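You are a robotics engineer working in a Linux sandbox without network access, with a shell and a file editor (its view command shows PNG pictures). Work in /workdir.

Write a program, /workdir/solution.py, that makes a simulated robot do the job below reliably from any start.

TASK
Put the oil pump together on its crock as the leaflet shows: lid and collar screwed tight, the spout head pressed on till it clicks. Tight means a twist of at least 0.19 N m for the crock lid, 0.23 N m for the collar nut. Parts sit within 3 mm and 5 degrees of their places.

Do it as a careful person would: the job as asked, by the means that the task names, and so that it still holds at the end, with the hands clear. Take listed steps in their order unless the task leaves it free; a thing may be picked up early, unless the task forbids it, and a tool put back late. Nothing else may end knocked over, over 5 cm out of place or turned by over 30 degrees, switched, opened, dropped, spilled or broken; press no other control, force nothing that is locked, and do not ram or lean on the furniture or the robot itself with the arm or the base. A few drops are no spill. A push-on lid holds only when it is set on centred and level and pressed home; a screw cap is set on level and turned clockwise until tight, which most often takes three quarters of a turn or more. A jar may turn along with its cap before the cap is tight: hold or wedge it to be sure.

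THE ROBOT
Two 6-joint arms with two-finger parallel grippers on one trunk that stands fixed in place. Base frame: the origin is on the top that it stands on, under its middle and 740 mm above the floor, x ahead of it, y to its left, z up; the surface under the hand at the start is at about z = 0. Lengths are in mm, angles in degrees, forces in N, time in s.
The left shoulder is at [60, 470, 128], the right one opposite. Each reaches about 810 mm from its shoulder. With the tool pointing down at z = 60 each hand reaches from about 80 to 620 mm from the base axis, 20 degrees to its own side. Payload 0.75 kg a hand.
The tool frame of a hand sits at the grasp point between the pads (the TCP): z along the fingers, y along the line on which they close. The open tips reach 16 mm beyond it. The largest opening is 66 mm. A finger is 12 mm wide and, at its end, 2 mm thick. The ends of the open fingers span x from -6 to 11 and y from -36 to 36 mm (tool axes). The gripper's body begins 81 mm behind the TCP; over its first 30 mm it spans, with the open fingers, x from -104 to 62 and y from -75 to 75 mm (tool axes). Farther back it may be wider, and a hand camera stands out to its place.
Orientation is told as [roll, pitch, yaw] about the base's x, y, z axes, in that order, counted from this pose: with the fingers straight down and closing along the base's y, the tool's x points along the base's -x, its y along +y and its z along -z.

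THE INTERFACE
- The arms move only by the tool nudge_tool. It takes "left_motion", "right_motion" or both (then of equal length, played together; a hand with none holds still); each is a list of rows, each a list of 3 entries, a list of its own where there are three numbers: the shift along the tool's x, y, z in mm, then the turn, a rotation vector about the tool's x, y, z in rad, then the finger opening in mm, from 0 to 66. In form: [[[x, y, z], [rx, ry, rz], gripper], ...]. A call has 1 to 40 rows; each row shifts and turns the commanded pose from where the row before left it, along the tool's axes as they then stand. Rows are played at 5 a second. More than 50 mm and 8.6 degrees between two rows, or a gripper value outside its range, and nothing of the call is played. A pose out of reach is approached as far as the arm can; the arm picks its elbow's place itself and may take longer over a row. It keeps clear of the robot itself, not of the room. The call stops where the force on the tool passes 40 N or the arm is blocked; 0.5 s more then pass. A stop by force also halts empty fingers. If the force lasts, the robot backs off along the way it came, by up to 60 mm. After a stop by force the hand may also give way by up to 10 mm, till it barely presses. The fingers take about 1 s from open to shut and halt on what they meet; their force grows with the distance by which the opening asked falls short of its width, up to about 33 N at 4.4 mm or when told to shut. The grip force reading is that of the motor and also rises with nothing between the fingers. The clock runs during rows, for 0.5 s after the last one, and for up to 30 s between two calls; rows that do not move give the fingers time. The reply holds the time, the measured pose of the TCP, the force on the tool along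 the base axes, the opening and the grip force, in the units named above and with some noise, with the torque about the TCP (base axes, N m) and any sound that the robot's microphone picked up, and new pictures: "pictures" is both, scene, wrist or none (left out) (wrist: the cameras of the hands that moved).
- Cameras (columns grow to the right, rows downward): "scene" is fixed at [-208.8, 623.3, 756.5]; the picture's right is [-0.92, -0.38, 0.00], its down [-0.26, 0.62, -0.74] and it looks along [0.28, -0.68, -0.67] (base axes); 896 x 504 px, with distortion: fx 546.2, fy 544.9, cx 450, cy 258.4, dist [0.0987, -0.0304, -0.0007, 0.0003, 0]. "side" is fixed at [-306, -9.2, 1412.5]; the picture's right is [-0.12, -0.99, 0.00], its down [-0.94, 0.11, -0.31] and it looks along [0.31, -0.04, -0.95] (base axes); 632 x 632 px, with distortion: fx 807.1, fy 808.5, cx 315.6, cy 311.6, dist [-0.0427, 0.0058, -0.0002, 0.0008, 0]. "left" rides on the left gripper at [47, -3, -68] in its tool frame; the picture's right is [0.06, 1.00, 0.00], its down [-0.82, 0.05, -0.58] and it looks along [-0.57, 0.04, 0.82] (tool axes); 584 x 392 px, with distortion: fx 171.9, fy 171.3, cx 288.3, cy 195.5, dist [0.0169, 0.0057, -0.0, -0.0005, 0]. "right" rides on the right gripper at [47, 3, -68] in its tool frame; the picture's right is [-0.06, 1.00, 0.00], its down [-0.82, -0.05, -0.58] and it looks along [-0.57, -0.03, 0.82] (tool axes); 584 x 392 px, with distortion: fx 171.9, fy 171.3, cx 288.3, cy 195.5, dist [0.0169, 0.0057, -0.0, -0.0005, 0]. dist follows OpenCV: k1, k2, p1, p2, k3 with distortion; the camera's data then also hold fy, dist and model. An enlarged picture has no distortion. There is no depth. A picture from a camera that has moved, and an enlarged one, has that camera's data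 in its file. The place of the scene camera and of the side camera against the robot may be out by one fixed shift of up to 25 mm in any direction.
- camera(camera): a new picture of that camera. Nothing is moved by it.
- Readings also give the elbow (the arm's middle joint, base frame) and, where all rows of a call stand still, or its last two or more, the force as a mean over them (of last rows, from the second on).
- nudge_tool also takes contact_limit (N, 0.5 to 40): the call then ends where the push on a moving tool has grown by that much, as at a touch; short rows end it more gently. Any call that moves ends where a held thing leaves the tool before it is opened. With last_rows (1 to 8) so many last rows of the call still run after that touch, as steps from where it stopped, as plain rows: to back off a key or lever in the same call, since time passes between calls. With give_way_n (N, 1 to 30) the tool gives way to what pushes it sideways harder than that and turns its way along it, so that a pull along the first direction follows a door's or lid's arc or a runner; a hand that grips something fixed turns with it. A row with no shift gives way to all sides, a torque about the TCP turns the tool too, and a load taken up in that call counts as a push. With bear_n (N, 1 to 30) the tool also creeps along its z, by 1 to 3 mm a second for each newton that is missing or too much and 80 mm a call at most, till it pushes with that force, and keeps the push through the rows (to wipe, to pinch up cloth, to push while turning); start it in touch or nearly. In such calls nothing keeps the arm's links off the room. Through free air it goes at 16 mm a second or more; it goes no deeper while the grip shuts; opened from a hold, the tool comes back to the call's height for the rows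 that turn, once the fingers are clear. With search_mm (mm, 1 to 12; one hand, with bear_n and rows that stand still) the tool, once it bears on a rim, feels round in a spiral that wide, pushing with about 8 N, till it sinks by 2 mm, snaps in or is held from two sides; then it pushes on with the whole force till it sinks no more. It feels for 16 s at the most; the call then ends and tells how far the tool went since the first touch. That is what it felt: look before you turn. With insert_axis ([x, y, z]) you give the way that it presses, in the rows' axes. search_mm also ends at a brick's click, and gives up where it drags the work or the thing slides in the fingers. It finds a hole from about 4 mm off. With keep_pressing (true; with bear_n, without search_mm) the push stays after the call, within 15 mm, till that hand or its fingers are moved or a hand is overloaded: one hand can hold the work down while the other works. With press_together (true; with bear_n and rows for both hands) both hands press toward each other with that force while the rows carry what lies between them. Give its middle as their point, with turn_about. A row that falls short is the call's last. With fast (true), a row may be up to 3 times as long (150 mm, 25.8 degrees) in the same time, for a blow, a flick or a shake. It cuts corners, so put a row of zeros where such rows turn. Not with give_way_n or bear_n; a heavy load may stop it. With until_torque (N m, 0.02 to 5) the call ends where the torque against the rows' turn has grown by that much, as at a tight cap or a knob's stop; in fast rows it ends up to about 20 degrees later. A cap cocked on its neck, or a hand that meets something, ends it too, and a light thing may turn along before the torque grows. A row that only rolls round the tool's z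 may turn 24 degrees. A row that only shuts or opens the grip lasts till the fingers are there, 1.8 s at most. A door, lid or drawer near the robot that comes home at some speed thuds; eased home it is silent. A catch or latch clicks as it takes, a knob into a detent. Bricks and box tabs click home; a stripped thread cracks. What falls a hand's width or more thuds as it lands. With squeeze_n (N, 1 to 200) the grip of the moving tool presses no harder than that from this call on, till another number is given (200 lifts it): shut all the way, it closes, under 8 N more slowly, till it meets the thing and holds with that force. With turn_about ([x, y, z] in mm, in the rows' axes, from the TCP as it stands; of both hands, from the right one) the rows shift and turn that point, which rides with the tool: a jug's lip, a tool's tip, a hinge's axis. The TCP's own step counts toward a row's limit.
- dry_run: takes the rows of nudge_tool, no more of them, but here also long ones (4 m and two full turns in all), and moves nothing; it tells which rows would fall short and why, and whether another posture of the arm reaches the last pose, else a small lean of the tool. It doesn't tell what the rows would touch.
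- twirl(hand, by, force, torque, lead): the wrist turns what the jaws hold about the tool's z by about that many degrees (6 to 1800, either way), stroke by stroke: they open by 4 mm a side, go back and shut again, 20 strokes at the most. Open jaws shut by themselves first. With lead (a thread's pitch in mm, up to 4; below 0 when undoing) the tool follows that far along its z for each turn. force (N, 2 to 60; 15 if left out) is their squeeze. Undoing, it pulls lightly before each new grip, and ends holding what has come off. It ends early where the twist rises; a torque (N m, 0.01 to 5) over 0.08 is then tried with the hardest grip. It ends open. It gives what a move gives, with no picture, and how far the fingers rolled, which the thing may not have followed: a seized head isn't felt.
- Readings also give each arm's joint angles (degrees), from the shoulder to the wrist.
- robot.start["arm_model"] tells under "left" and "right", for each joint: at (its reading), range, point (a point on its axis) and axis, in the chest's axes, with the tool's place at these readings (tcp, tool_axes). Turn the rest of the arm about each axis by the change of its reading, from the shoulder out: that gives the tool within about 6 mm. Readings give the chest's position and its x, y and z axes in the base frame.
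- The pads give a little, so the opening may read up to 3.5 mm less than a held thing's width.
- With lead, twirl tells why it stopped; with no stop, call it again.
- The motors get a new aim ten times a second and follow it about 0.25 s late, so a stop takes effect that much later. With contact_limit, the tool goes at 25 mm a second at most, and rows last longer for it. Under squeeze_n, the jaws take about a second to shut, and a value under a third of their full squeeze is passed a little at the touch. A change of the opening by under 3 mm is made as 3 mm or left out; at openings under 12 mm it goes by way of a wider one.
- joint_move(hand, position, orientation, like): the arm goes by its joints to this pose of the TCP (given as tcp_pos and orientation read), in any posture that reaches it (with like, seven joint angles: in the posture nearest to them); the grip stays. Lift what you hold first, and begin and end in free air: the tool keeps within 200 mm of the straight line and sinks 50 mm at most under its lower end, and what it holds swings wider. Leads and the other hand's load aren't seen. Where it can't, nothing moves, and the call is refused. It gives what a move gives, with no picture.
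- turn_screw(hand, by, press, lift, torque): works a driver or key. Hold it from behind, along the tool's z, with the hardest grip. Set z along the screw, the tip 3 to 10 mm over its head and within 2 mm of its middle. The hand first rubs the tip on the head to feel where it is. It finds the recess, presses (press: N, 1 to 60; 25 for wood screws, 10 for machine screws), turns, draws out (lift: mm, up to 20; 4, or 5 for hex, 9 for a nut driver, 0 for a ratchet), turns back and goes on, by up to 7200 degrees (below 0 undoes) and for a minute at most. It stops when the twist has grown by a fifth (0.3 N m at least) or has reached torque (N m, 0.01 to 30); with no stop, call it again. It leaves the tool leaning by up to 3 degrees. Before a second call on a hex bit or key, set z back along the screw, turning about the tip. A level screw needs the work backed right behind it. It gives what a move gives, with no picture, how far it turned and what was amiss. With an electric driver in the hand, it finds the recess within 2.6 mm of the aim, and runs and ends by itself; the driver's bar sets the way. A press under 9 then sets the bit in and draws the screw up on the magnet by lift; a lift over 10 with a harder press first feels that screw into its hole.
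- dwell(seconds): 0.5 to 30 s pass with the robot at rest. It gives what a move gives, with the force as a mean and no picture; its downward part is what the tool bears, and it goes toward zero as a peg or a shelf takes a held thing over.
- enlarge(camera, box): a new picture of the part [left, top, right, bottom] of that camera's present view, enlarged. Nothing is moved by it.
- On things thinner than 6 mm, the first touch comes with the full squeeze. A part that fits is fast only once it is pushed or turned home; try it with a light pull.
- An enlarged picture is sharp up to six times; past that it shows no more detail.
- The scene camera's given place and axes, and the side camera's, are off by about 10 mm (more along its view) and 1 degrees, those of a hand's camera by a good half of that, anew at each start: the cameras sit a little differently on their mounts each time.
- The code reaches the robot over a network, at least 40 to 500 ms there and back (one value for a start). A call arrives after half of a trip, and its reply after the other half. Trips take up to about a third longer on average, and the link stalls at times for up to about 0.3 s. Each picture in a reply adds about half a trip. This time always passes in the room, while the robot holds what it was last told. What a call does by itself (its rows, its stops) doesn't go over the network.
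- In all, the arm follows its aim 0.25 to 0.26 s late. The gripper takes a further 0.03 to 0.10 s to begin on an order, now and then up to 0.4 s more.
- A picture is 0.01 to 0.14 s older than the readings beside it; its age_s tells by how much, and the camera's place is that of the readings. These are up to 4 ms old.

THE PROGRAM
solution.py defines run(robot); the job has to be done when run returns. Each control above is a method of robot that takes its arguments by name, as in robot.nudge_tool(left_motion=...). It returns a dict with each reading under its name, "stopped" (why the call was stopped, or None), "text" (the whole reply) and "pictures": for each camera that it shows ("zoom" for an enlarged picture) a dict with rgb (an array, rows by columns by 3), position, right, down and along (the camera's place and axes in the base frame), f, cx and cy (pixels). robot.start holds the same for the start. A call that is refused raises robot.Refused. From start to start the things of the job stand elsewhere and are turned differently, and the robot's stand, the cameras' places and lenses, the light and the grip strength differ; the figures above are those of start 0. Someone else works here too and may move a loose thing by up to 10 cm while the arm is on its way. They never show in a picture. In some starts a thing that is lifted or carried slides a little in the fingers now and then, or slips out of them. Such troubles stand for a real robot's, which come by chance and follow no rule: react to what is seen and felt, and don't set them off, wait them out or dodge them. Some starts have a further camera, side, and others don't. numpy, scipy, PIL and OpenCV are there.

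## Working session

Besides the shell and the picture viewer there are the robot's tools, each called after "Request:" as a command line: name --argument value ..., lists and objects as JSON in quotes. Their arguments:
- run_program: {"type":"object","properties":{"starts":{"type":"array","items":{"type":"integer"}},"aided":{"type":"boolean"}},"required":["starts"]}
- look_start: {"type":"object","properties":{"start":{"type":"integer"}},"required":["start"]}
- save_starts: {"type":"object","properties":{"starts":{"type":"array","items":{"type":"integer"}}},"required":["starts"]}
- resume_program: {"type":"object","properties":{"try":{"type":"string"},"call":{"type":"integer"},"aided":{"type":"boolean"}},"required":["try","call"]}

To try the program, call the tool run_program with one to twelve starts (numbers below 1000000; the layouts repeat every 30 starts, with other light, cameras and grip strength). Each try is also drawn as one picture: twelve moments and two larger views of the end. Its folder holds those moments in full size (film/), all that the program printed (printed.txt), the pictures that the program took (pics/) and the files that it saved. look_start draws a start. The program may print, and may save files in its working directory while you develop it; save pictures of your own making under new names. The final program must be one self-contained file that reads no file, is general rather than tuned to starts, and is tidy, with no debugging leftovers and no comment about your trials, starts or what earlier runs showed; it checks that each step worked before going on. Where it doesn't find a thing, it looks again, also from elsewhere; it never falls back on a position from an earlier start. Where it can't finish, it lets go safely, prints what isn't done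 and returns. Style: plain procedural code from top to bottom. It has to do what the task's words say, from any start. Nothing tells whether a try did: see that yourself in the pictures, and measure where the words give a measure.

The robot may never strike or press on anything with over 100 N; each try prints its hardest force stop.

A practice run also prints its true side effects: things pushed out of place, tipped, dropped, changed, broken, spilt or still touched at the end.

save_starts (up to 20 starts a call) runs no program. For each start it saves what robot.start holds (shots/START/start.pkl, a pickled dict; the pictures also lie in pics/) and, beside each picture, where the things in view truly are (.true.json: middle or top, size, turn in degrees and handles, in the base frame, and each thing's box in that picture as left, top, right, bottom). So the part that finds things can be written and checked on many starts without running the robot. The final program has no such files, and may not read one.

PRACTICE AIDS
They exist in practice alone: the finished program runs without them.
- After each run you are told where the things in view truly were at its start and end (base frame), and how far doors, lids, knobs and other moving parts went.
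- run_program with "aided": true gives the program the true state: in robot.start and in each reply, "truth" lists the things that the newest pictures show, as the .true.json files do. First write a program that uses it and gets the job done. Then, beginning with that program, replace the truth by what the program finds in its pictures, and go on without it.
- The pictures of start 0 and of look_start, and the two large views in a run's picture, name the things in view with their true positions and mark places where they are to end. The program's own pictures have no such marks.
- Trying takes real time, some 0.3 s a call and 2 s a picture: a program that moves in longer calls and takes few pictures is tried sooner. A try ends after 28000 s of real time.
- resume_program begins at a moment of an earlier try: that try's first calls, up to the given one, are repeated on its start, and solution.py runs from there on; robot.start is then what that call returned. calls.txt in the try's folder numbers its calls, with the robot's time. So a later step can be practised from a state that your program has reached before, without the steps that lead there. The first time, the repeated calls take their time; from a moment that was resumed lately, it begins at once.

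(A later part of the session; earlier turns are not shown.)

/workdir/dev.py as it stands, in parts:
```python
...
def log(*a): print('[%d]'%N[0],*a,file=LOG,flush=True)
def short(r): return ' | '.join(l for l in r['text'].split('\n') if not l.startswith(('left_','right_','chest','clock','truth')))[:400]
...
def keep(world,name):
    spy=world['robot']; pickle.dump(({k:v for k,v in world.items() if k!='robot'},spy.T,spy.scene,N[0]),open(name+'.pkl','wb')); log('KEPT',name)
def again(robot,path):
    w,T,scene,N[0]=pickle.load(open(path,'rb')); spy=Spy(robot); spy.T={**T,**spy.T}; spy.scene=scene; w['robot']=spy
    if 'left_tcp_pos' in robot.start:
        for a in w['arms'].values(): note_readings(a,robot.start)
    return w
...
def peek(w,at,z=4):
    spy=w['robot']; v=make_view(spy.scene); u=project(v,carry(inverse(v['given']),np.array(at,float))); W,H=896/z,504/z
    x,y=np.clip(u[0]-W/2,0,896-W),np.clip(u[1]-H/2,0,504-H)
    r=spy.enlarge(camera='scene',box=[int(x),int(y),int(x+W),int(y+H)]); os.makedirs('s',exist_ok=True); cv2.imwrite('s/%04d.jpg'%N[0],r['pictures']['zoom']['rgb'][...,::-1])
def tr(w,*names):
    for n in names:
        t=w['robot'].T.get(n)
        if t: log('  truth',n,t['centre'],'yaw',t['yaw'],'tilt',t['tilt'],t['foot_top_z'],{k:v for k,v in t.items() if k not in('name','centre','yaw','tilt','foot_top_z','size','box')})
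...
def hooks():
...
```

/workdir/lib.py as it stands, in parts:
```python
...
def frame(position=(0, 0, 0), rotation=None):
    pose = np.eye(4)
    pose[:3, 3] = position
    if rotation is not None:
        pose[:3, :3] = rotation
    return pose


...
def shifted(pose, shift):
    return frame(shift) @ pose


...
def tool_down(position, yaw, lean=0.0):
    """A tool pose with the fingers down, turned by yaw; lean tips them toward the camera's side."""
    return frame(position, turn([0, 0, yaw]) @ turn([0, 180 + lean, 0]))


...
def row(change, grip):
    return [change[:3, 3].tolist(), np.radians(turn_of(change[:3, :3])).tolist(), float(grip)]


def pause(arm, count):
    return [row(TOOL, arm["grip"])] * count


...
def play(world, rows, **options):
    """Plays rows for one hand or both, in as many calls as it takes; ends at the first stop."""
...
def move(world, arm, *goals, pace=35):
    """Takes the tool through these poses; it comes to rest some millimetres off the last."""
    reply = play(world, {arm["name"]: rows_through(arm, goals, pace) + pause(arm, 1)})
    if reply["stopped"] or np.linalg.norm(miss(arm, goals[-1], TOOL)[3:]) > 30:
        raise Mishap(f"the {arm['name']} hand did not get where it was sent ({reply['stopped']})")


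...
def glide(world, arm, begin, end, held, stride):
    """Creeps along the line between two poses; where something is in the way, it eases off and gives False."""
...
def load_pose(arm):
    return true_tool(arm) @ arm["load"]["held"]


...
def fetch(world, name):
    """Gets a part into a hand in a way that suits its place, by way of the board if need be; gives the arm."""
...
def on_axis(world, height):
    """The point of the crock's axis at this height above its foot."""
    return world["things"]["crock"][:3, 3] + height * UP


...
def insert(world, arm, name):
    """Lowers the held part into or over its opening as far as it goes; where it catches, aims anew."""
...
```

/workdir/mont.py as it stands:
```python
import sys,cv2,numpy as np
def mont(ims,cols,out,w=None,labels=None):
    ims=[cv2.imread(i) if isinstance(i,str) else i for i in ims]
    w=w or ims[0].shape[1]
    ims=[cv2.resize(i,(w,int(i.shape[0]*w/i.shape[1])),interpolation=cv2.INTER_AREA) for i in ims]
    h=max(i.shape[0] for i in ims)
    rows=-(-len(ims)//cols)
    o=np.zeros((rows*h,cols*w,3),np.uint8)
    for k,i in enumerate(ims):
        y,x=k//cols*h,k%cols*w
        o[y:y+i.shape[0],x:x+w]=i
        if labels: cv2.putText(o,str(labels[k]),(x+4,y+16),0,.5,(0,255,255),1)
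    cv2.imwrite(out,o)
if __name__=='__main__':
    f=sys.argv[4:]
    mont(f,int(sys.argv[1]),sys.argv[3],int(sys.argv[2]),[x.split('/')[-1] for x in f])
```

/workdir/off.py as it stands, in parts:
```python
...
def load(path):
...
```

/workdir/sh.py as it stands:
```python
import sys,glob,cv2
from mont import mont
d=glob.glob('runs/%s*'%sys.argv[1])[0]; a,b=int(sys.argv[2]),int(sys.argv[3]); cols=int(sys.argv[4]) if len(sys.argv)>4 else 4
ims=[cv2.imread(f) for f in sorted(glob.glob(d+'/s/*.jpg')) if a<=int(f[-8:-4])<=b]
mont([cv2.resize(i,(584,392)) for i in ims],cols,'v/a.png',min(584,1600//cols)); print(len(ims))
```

```bash
cd /workdir; cat > t4.py <<'EOF'
import pickle,numpy as np
np.set_printoptions(suppress=True,linewidth=200,precision=2,floatmode='fixed',sign=' ')
D=pickle.load(open('v/jogs.pkl','rb'))
L=[d for d in D if d[0]]
lag=np.zeros(6); pq=None
for s,aim,mv,t0,t1,q in L[-58:]:
    if pq is None or np.abs(q-mv-pq).max()>.05: lag[:]=0; print('--',q.round())
    lag+=aim-mv; pq=q
    print('j1',np.array([aim[0],mv[0],lag[0]]),'j2',np.array([aim[1],mv[1],lag[1]]),'j3',np.array([aim[2],mv[2],lag[2]]),'j5',np.array([aim[4],mv[4],lag[4]]))
EOF
python t4.py
```

```text
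-- [ 76.00  33.00  58.00  -2.00  92.00 117.00]
j1 [ 0.05  0.01  0.04] j2 [-0.24 -0.02 -0.22] j3 [-0.33  0.04 -0.38] j5 [-0.12 -0.07 -0.05]
j1 [ 0.02 -0.02  0.08] j2 [-0.17 -0.13 -0.27] j3 [ 0.56  0.00  0.18] j5 [-0.43 -0.32 -0.16]
j1 [ 0.03 -0.00  0.11] j2 [ 0.12 -0.17  0.02] j3 [ 0.72  1.08 -0.18] j5 [-0.55 -0.82  0.11]
j1 [ 0.02  0.02  0.12] j2 [ 0.97 -0.01  1.00] j3 [ 0.27  0.11 -0.02] j5 [-0.37 -0.28  0.02]
j1 [ 0.01 -0.01  0.14] j2 [ 0.12 -0.08  1.20] j3 [ 0.55  0.35  0.18] j5 [-0.50 -0.37 -0.11]
j1 [-0.00  0.01  0.12] j2 [ 0.22  0.00  1.42] j3 [ 0.66  0.71  0.12] j5 [-0.60 -0.44 -0.28]
j1 [-0.01 -0.02  0.14] j2 [ 0.22 -0.41  2.05] j3 [ 0.41  0.87 -0.34] j5 [-0.66 -0.77 -0.16]
j1 [ 0.01 -0.00  0.15] j2 [ 1.44 -0.14  3.63] j3 [ 0.18  0.26 -0.41] j5 [-0.55 -0.21 -0.51]
-- [ 76.00  36.00  45.00  -3.00 103.00 147.00]
j1 [-0.01  0.01 -0.02] j2 [-0.06  0.03 -0.09] j3 [ 0.29 -0.09  0.39] j5 [-0.25  0.09 -0.34]
-- [ 76.00  33.00  61.00  -3.00  89.00 147.00]
j1 [ 0.24  0.16  0.09] j2 [-0.06 -0.37  0.31] j3 [ 1.54  1.89 -0.35] j5 [-1.32 -1.39  0.07]
j1 [-0.01  0.26 -0.18] j2 [ 1.00 -0.09  1.40] j3 [-0.03  0.46 -0.83] j5 [-0.36 -0.80  0.50]
j1 [-0.40  0.01 -0.60] j2 [ 0.11 -0.01  1.51] j3 [-0.58 -0.04 -1.37] j5 [ 0.40  0.05  0.85]
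j1 [-0.25 -0.28 -0.58] j2 [ 0.12  0.05  1.58] j3 [-0.26 -0.19 -1.45] j5 [ 0.23  0.13  0.95]
-- [ 76.00  35.00  45.00  -3.00 102.00 147.00]
j1 [ 0.00 -0.01  0.02] j2 [ 0.06  0.23 -0.16] j3 [-0.21 -0.47  0.26] j5 [ 0.16  0.25 -0.09]
-- [ 76.00  34.00  60.00  -3.00  89.00 147.00]
j1 [ 0.13  0.07  0.06] j2 [-0.90 -0.66 -0.25] j3 [ 1.31  1.00  0.31] j5 [-0.92 -0.79 -0.13]
j1 [ 0.06  0.16 -0.04] j2 [-0.43 -0.35 -0.32] j3 [ 0.62  0.41  0.52] j5 [-0.47 -0.15 -0.46]
j1 [-0.26  0.03 -0.32] j2 [-0.15 -0.50  0.03] j3 [ 0.34  0.85  0.02] j5 [-0.47 -0.94  0.01]
j1 [-0.13 -0.01 -0.44] j2 [ 1.09  0.01  1.11] j3 [-0.51 -0.04 -0.45] j5 [ 0.28  0.04  0.26]
j1 [-0.12 -0.01 -0.55] j2 [ 0.18  0.06  1.23] j3 [-0.20 -0.42 -0.23] j5 [ 0.14  0.73 -0.33]
j1 [-0.11 -0.06 -0.60] j2 [ 0.19  0.01  1.41] j3 [ 0.38  0.29 -0.14] j5 [-0.57 -0.89 -0.02]
-- [ 80.00  16.00 106.00  -3.00  60.00  57.00]
j1 [-0.37 -0.00 -0.37] j2 [ 2.65  2.55  0.11] j3 [ 3.36  3.59 -0.24] j5 [-5.66 -5.81  0.15]
j1 [-0.37 -0.65 -0.09] j2 [ 0.55  0.79 -0.13] j3 [ 0.12  0.05 -0.17] j5 [-0.67 -0.76  0.25]
-- [ 79.00  19.00 107.00  -3.00  55.00  57.00]
j1 [ 0.14  0.10  0.05] j2 [ 0.15 -0.04  0.19] j3 [ 0.62  0.66 -0.04] j5 [-0.86 -1.35  0.49]
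j1 [ 0.05  0.04  0.05] j2 [ 0.13  0.01  0.31] j3 [ 0.07  0.06 -0.03] j5 [ 0.44 -0.07  1.00]
j1 [-0.02 -0.03  0.07] j2 [ 0.12 -0.01  0.44] j3 [-0.03  0.12 -0.19] j5 [ 0.39  0.41  0.98]
-- [ 76.00  37.00  40.00  -2.00 107.00 147.00]
j1 [-0.00 -0.00  0.00] j2 [-1.26 -1.78  0.52] j3 [ 3.11  4.16 -1.05] j5 [-0.95 -1.71  0.76]
j1 [-0.00  0.01 -0.01] j2 [-0.58 -0.26  0.20] j3 [ 0.95  0.69 -0.80] j5 [-0.91 -0.56  0.40]
j1 [-0.00 -0.04  0.02] j2 [-0.50 -0.25 -0.05] j3 [ 0.59  0.27 -0.47] j5 [-0.64 -0.41  0.17]
j1 [ 0.02  0.03  0.01] j2 [-0.40 -1.04  0.59] j3 [ 1.11  1.93 -1.29] j5 [-0.80 -1.43  0.80]
j1 [-0.01 -0.02  0.01] j2 [ 0.97  0.06  1.50] j3 [ 0.68  1.15 -1.77] j5 [-0.57 -0.85  1.08]
j1 [ 0.00 -0.02  0.03] j2 [-1.08 -0.79  1.21] j3 [ 0.33  1.11 -2.55] j5 [-0.34 -0.80  1.54]
j1 [ 0.01  0.01  0.03] j2 [ 1.17  0.45  1.92] j3 [ 0.32 -0.51 -1.73] j5 [-0.43  0.19  0.93]
j1 [ 0.00 -0.01  0.05] j2 [-0.94 -0.13  1.11] j3 [ 1.34  0.80 -1.18] j5 [-0.87 -0.54  0.61]
j1 [ 0.01  0.01  0.06] j2 [-0.15 -0.06  1.02] j3 [ 1.01  1.46 -1.64] j5 [-0.80 -1.19  0.99]
j1 [ 0.00  0.01  0.05] j2 [-0.23 -0.03  0.82] j3 [ 0.43  0.04 -1.25] j5 [-0.35 -0.01  0.65]
j1 [-0.00 -0.01  0.06] j2 [-0.21  0.06  0.55] j3 [ 0.89  0.20 -0.55] j5 [-0.74 -0.33  0.24]
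j1 [-0.02 -0.02  0.06] j2 [-0.26 -0.08  0.37] j3 [ 1.64  1.55 -0.46] j5 [-1.20 -1.02  0.06]
j1 [ 0.00 -0.02  0.08] j2 [-0.37 -0.06  0.06] j3 [ 1.39  1.01 -0.09] j5 [-1.28 -1.19 -0.03]
j1 [ 0.01  0.01  0.07] j2 [-0.45 -0.72  0.33] j3 [ 1.58  2.19 -0.70] j5 [-1.13 -1.47  0.30]
j1 [-0.00  0.02  0.05] j2 [-0.11 -0.07  0.29] j3 [ 0.51  0.52 -0.70] j5 [-0.70 -0.59  0.19]
j1 [-0.02 -0.05  0.08] j2 [-0.10  0.02  0.17] j3 [ 0.58  0.16 -0.29] j5 [-0.64 -0.41 -0.05]
j1 [ 0.02  0.02  0.08] j2 [-0.12 -0.19  0.24] j3 [ 0.90  1.14 -0.53] j5 [-0.67 -0.86  0.15]
j1 [ 0.00 -0.03  0.11] j2 [-0.07 -0.05  0.22] j3 [ 0.47  0.26 -0.31] j5 [-0.47 -0.44  0.12]
j1 [ 0.02  0.02  0.11] j2 [-0.04 -0.19  0.36] j3 [ 0.72  1.38 -0.97] j5 [-0.50 -0.97  0.59]
j1 [-0.00 -0.00  0.11] j2 [ 0.14 -0.13  0.62] j3 [ 0.07  0.44 -1.35] j5 [-0.23 -0.40  0.76]
j1 [-0.00  0.09  0.02] j2 [ 0.74 -0.01  1.37] j3 [ 0.16  0.23 -1.42] j5 [-0.33 -0.25  0.68]
j1 [-0.10 -0.03 -0.05] j2 [ 0.12 -0.07  1.56] j3 [ 0.38  0.12 -1.16] j5 [-0.51 -0.13  0.30]
j1 [-0.04 -0.01 -0.08] j2 [ 0.21 -0.21  1.98] j3 [ 0.70  0.35 -0.81] j5 [-0.80 -0.36 -0.14]
-- [  76.00   33.00   55.00   -2.00   94.00 -153.00]
j1 [ 0.00  0.05 -0.05] j2 [ 0.14  0.16 -0.01] j3 [-4.45 -3.69 -0.76] j5 [ 4.31  4.21  0.10]
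-- [ 76.00  33.00  56.00  -3.00  93.00 157.00]
j1 [-0.03  0.00 -0.03] j2 [-0.68 -0.28 -0.40] j3 [ 0.84  0.92 -0.08] j5 [-0.38 -0.49  0.12]
j1 [-0.02  0.02 -0.07] j2 [-0.53 -0.31 -0.62] j3 [ 0.14 -0.05  0.11] j5 [-0.11  0.01  0.00]
-- [  76.00   32.00   58.00   -3.00   92.00 -163.00]
j1 [ 0.00  0.04 -0.04] j2 [ 0.06  0.11 -0.06] j3 [-4.30 -3.37 -0.93] j5 [ 4.24  3.80  0.44]
-- [ 76.00  33.00  56.00  -3.00  93.00 157.00]
j1 [ 0.16  0.04  0.12] j2 [-0.07 -0.01 -0.07] j3 [ 1.34  1.89 -0.55] j5 [-0.72 -1.02  0.29]
j1 [ 0.12  0.02  0.22] j2 [-0.85 -0.01 -0.91] j3 [-0.53  0.04 -1.12] j5 [-0.02 -0.06  0.34]
j1 [ 0.09  0.16  0.15] j2 [-0.14 -0.06 -0.98] j3 [-0.28  0.07 -1.48] j5 [ 0.02 -0.26  0.61]
j1 [-0.22  0.00 -0.08] j2 [-0.10 -0.01 -1.07] j3 [-0.30 -0.14 -1.64] j5 [ 0.34  0.06  0.89]
j1 [-0.07  0.03 -0.18] j2 [-0.08 -0.03 -1.12] j3 [-0.18 -0.34 -1.48] j5 [ 0.18  0.25  0.82]
-- [ 75.00  37.00  39.00  -3.00 107.00  73.00]
j1 [ 0.07 -0.02  0.10] j2 [-4.24 -3.82 -0.42] j3 [11.35 12.35 -0.99] j5 [-6.91 -7.41  0.50]
```

```bash
cd /workdir; cat > solution.py <<'EOF'
import sys; sys.path.insert(0,'/workdir')
import dev, lib
from dev import *
def run(robot):
    hooks(); w=again(robot,'/workdir/runs/023_start0/w_spout_507.pkl'); L=w['arms']['left']
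    try:
        lib.move(w,L,tool_down(on_axis(w,245)+[40,20,0],-76))
        for d,n in ((-2.5,14),(2.5,8),(-2.5,6)):
            for i in range(n):
                q=L['joints']; p=L['read'][:3,3]; r=play(w,{'left':[row(frame([0,0,-d]),66)]+pause(L,1)})
                log(d,L['read'][:3,3]-p,np.round((L['joints']-q)*100).astype(int),L['force'])
        arm=lib.fetch(w,'spout'); goal=lib.aim(w,arm,'spout'); H=arm['load']['held']; keep(w,'w_aimed')
        lib.glide(w,arm,goal,shifted(goal,[0,0,-22]),H,2.5); peek(w,on_axis(w,190),5); tr(w,'rod','spout'); log(load_pose(arm)[:3,3]); keep(w,'w_on')
        for b in (6,10,14,18,22,26,30):
            r=play(w,{'left':pause(arm,10)},bear_n=b); log('bear',b,load_pose(arm)[:3,3],arm['force'],short(r))
            peek(w,on_axis(w,190),5); tr(w,'rod','spout')
            if 'click' in r['text']: break
        tr(w,'crock')
    except Exception: log(traceback.format_exc()); print(traceback.format_exc()[-600:])
EOF
ls runs/023_start0/*.pkl
```

```text
runs/023_start0/w_ball_222.pkl
runs/023_start0/w_barrel_152.pkl
runs/023_start0/w_collar_398.pkl
runs/023_start0/w_lid_43.pkl
runs/023_start0/w_rod_343.pkl
runs/023_start0/w_spout_507.pkl
runs/023_start0/w_spring_266.pkl
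```

Request:
resume_program --try "023_start0" --call 507 --aided true

```text
start 0: the program ran to its end; ended at 1153 s after 94 calls; force stops 1, the hardest at 40 N; side effects: pump head is still touched; picture: runs/024_start0/film.png
truly, at the start (base frame, mm): pump barrel middle [71.0, -350.0, 60.0], turned -38.0 degrees; valve ball middle [156.0, -165.0, 17.0], turned 26.0 degrees; pump spring middle [267.0, -188.0, 34.0], turned -82.0 degrees; piston rod middle [119.0, -278.0, 56.0], turned -95.0 degrees; crock lid middle [252.0, 157.0, 31.0], turned 111.0 degrees; collar nut middle [23.0, 155.0, 16.0], turned 78.0 degrees; spout head middle [50.0, 314.0, 25.0], turned -177.0 degrees; oil pump leaflet middle [434.0, -51.0, 133.0], turned -92.0 degrees; napkin middle [362.0, -571.0, 16.0], its own corners [[402.0, -603.0, 1.0], [350.0, -662.0, 16.0], [258.0, -541.0, 1.0], [460.0, -445.0, 1.0]], 34% lying open; stoneware crock middle [187.0, -20.0, 54.0], turned -90.0 degrees; blue drying board middle [167.0, 220.0, 4.0], turned -90.0 degrees; green drying board middle [171.0, -241.0, 15.0], turned -93.0 degrees
truly, at the end (base frame, mm): pump barrel middle [190.0, -25.0, 90.0], turned -145.0 degrees; valve ball middle [190.0, -24.0, 41.0], turned 115.0 degrees; pump spring middle [190.0, -25.0, 80.0], turned -97.0 degrees; piston rod middle [190.0, -28.0, 153.0], turned -148.0 degrees; crock lid middle [190.0, -26.0, 119.0], turned 26.0 degrees; collar nut middle [190.0, -26.0, 144.0], turned -153.0 degrees; spout head middle [158.0, -32.0, 200.0], turned -87.0 degrees; stoneware crock middle [190.0, -24.0, 55.0], turned -94.0 degrees; oil pump leaflet middle [434.0, -51.0, 133.0], turned -92.0 degrees; green drying board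 middle [170.0, -241.0, 15.0], turned -92.0 degrees; blue drying board middle [167.0, 220.0, 4.0], turned -90.0 degrees; napkin middle [362.0, -571.0, 16.0], its own corners [[402.0, -603.0, 1.0], [350.0, -662.0, 16.0], [258.0, -541.0, 1.0], [460.0, -445.0, 1.0]], 34% lying open
```

```bash
cd /workdir; cut -c1-260 runs/024*/trace.txt; python sh.py 024 0 900 6
```

```text
[509] -2.5 [ 0.1 -0.8 -1.5] [  2  -8  46   2 -48   4] [ 1.5 -4.8  4.2]
[510] -2.5 [ 0.3 -0.9 -5.5] [  1   6 102  -2 -68  -6] [ 3.7 -9.6  6.5]
[511] -2.5 [ 0.5 -0.9 -5.1] [ -1  -9 120   0 -91   3] [  4.8 -14.2   7.9]
[512] -2.5 [ 0.1 -0.5 -4.7] [  2  -5 104  -1 -69   4] [  6.7 -18.3   8.4]
[513] -2.5 [ 0.  -0.2 -4.4] [  2 -11 108  -1 -67  -6] [  7.3 -21.4   7.7]
[514] -2.5 [ 0.3 -0.9 -5.1] [  1   1 101   0 -82   4] [  8.4 -23.8   8.4]
[515] -2.5 [-0.3  0.3 -2.5] [  2 -44 126   1 -83  -4] [  8.8 -24.3   8.4]
[516] -2.5 [ 0.3 -0.2 -3. ] [ -2  -8  74   0 -56   0] [  8.3 -23.8   8. ]
[517] -2.5 [ 0.  -0.4 -1.3] [  1 -24  68   2 -64   5] [  7.5 -22.3   8. ]
[518] -2.5 [-0.1  0.7 -3.4] [ -1 -32 122  -1 -71   2] [  7.5 -24.1   7.7]
[519] -2.5 [ 0.1 -0.3 -2. ] [  0 -19  72   2 -64  -7] [  7.1 -21.2   5.7]
[520] -2.5 [-0.1  0.  -2.1] [  1 -18  73   1 -54   4] [  8.6 -23.7   7.4]
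[521] -2.5 [ 0.2 -0.1 -3. ] [ -2 -17  89   1 -71   2] [  8.1 -22.5   7.2]
[522] -2.5 [ 0.  -0.1 -2.4] [  0 -14  71   1 -57   3] [  8.6 -22.    6.2]
[523] 2.5 [-0.2  0.5  0.4] [ 1 -3 -2 -1 15  0] [ 1.9 -5.8 -1.9]
[524] 2.5 [-0.5  1.   5. ] [  1 -11 -79   0  80   8] [ 1.4 -3.1 -2.8]
[525] 2.5 [0.  0.3 2.7] [ -1   0 -53   0  43  -3] [-1.9  4.3 -5.6]
[526] 2.5 [-0.2  0.4  4.9] [   0    3 -101    1   78   -3] [-2.1  5.7 -6.2]
[527] 2.5 [0.1 0.3 6.2] [  -3    1 -125    2   84    3] [-4.  11.1 -6.8]
[528] 2.5 [-0.3  0.2  4.3] [  2  -3 -79   2  53   0] [-4.8 14.4 -8.4]
[529] 2.5 [-0.2  0.7  3.4] [  0  11 -87  -1  76  -4] [-4.4 15.6 -8.5]
[530] 2.5 [-0.4  0.4  2.9] [  2 -10 -40   1  31  11] [-5.4 16.6 -8.2]
[531] -2.5 [ 0.  -0.4  0. ] [ 1  1 -2  1 -9  2] [-2.2  5.  -1. ]
[532] -2.5 [ 0.7 -1.3 -4.3] [  1   3  82  -9 -86  -7] [ 2.7 -7.2  5.6]
[533] -2.5 [-0.1 -0.2 -4.8] [ -1   6  85   8 -50   3] [  4.4 -11.4   7. ]
[534] -2.5 [ 0.3 -0.1 -4.2] [ -2 -10 101   0 -71  -9] [  5.2 -14.1   7.4]
[535] -2.5 [ 0.2 -0.5 -2.9] [  0   4  50   0 -44   2] [  3.5 -13.3   5.2]
[536] -2.5 [ 0.3 -0.6 -3.6] [ -1  -8  85   1 -77   3] [  6.  -16.8   6.8]
[538]   fit spout [-3.8  0.1 -0.1 -0.1 -3.  -0.1] 0.86 at [ 53.  277.1   8. ]
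[538]   score spout 1 1.25 [ 53.  277.1   8. ] tilt 4
[539] plan spout price 8.0 direct True lean 12 tilt 10 24.5 66 [ 84.5 -13.1 145.2   6.7  54.4  30.7] 2.1s
[541]   fit spout [ 3.1 -0.2 -0.4 -0.4  1.2  1.5] 0.89 at [ 52.6 279.2   9.5]
[541]   score spout 1 1.24 [ 52.6 279.2   9.5] tilt 1
[543]   settle 2 [ -0.1   0.7 -15.7] -> [ 0.5 -0.3  0.  -0.   0.4 -2.2]
[549]   glide True 76->45 now 45.1 lag [ 0.9  0.4 -0.5  0.4  0.4  0. ] lat 0.9 Fz [5, 5, 3, 4, 4, 4]
[552]   glide True 45->37 now 37.6 lag [-0.1 -0.3  0.6] lat 1.1 Fz [4, 2, 5]
[553]   settle 1 [-1.1  0.  -0.6] -> [ 0.1 -0.1 -0.3  0.1  0.1 -0.4]
[554]   grip 0 -> 42.2 33.5
[558]   glide True 38->62 now 62.6 lag [ 2.1  0.9  0.  -0.5] lat 2.1 Fz [-8, -9, -9, -9]
[560]   settle 1 [0.8 4.1 3. ] -> [-1.1 -0.5 -0.3 -0.5  1.6  1.8]
[561]   fit spout [ -3.8 -11.1  -2.5   2.3  -0.3  -0.5] 0.74 at [221.    0.7 219.2]
[561]   fit crock+lid+barrel+rod+collar [ 0.   0.   0.  -0.   1.3 -0.6] 0.71 at [192.7 -21.9 132.5]
[561]   fit rod [-0.3  0.2 -0.  -0.1  0.   0.3] 0.81 at [192.3 -22.4 106. ]
[569]   settle 8 [-28.3 -23.1  11.1] -> [-1.3 -0.3 -1.4 -0.5  0.   1.1]
[570]   fit spout [ 2.1 -2.7  1.   0.1  0.1 -0. ] 0.84 at [195.1 -23.  209. ]
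[573]   settle 3 [-2.1  0.1  1. ] -> [ 0.1 -0.1  0.   0.9  0.3 -0.3]
[574]   fit spout [ 1.4 -1.1  0.9 -0.   0.   0. ] 0.83 at [193.2 -23.  207.3]
[576]   settle 2 [-0.   0.6 -0.4] -> [ 0.1  0.3  0.4  0.5 -0.2  1.6]
[576] KEPT w_aimed
[586]   glide False 208->186 now 190.6 lag [-1.   0.5  2.3 -1.4  1.   2.5  1.8  2.6  4.6] lat 1.3 Fz [0, 3, 3, 7, 4, 8, 9, 11, 17, 7]
[587]   truth rod [188.0, -22.0, 152.0] yaw -149.0 tilt 0 [104.0, 199.0] {}
[587]   truth spout [159.0, -22.0, 206.0] yaw -90.0 tilt 1 [189.0, 224.0] {}
[587] [192.3 -23.4 190.6]
[587] KEPT w_on
[588] bear 6 [192.6 -24.1 190.5] [ 1.7 -3.5 11.5] left joints allow a turn about the tool's z of: [270.0, -70.0]
[589]   truth rod [188.0, -22.0, 152.0] yaw -149.0 tilt 0 [104.0, 199.0] {}
[589]   truth spout [159.0, -22.0, 206.0] yaw -90.0 tilt 1 [189.0, 224.0] {}
[590] bear 10 [192.5 -24.4 190.5] [ 4.3 -4.1 16.6] left joints allow a turn about the tool's z of: [270.0, -70.0]
[591]   truth rod [188.0, -22.0, 152.0] yaw -149.0 tilt 0 [104.0, 199.0] {}
[591]   truth spout [159.0, -22.0, 206.0] yaw -90.0 tilt 1 [189.0, 223.0] {}
[592] bear 14 [192.5 -24.7 186.3] [ 2.  -0.6 15. ] left joints allow a turn about the tool's z of: [270.0, -70.0] | heard: snap
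[593]   truth rod [188.0, -22.0, 152.0] yaw -148.0 tilt 1 [104.0, 199.0] {}
[593]   truth spout [159.0, -23.0, 202.0] yaw -90.0 tilt 0 [185.0, 219.0] {}
[594] bear 18 [192.1 -26.8 186.3] [ 4.   0.7 24.1] left joints allow a turn about the tool's z of: [270.0, -70.0]
[595]   truth rod [188.0, -23.0, 152.0] yaw -148.0 tilt 2 [104.0, 200.0] {}
[595]   truth spout [158.0, -25.0, 201.0] yaw -89.0 tilt 1 [184.0, 219.0] {}
[596] bear 22 [191.7 -28.7 186.6] [ 4.9  0.2 30.2] left joints allow a turn about the tool's z of: [270.0, -70.0]
[597]   truth rod [188.0, -24.0, 152.0] yaw -148.0 tilt 2 [104.0, 200.0] {}
[597]   truth spout [158.0, -27.0, 201.0] yaw -88.0 tilt 3 [182.0, 220.0] {}
[598] bear 26 [191.2 -32.  186.8] [ 4.6  0.2 33.5] left joints allow a turn about the tool's z of: [270.0, -70.0]
[599]   truth rod [189.0, -26.0, 153.0] yaw -148.0 tilt 3 [105.0, 201.0] {}
[599]   truth spout [158.0, -30.0, 200.0] yaw -88.0 tilt 5 [179.0, 221.0] {}
[600]    !! stopped in row 10 (left hand): the force on the tool passed its limit at 40 N (the readings are from after the stop); the commanded pose is now the measured one left joints allow a turn about the tool's z of: [270.0, -70.0] | stops so far: 1, the h
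[600] bear 30 [191.3 -34.4 187.4] [ 1.6 -0.4  3.8] left joints allow a turn about the tool's z of: [270.0, -70.0] | stops so far: 1, the hardest at 40 N | stopped in row 10 (left hand): the force on the tool passed its limit at 40 N (the readings are from afte
[601]   truth rod [189.0, -28.0, 153.0] yaw -148.0 tilt 3 [105.0, 202.0] {}
[601]   truth spout [158.0, -32.0, 200.0] yaw -87.0 tilt 6 [178.0, 223.0] {}
[601]   truth crock [190.0, -24.0, 55.0] yaw -94.0 tilt 2 [0.0, 111.0] {}
13
```

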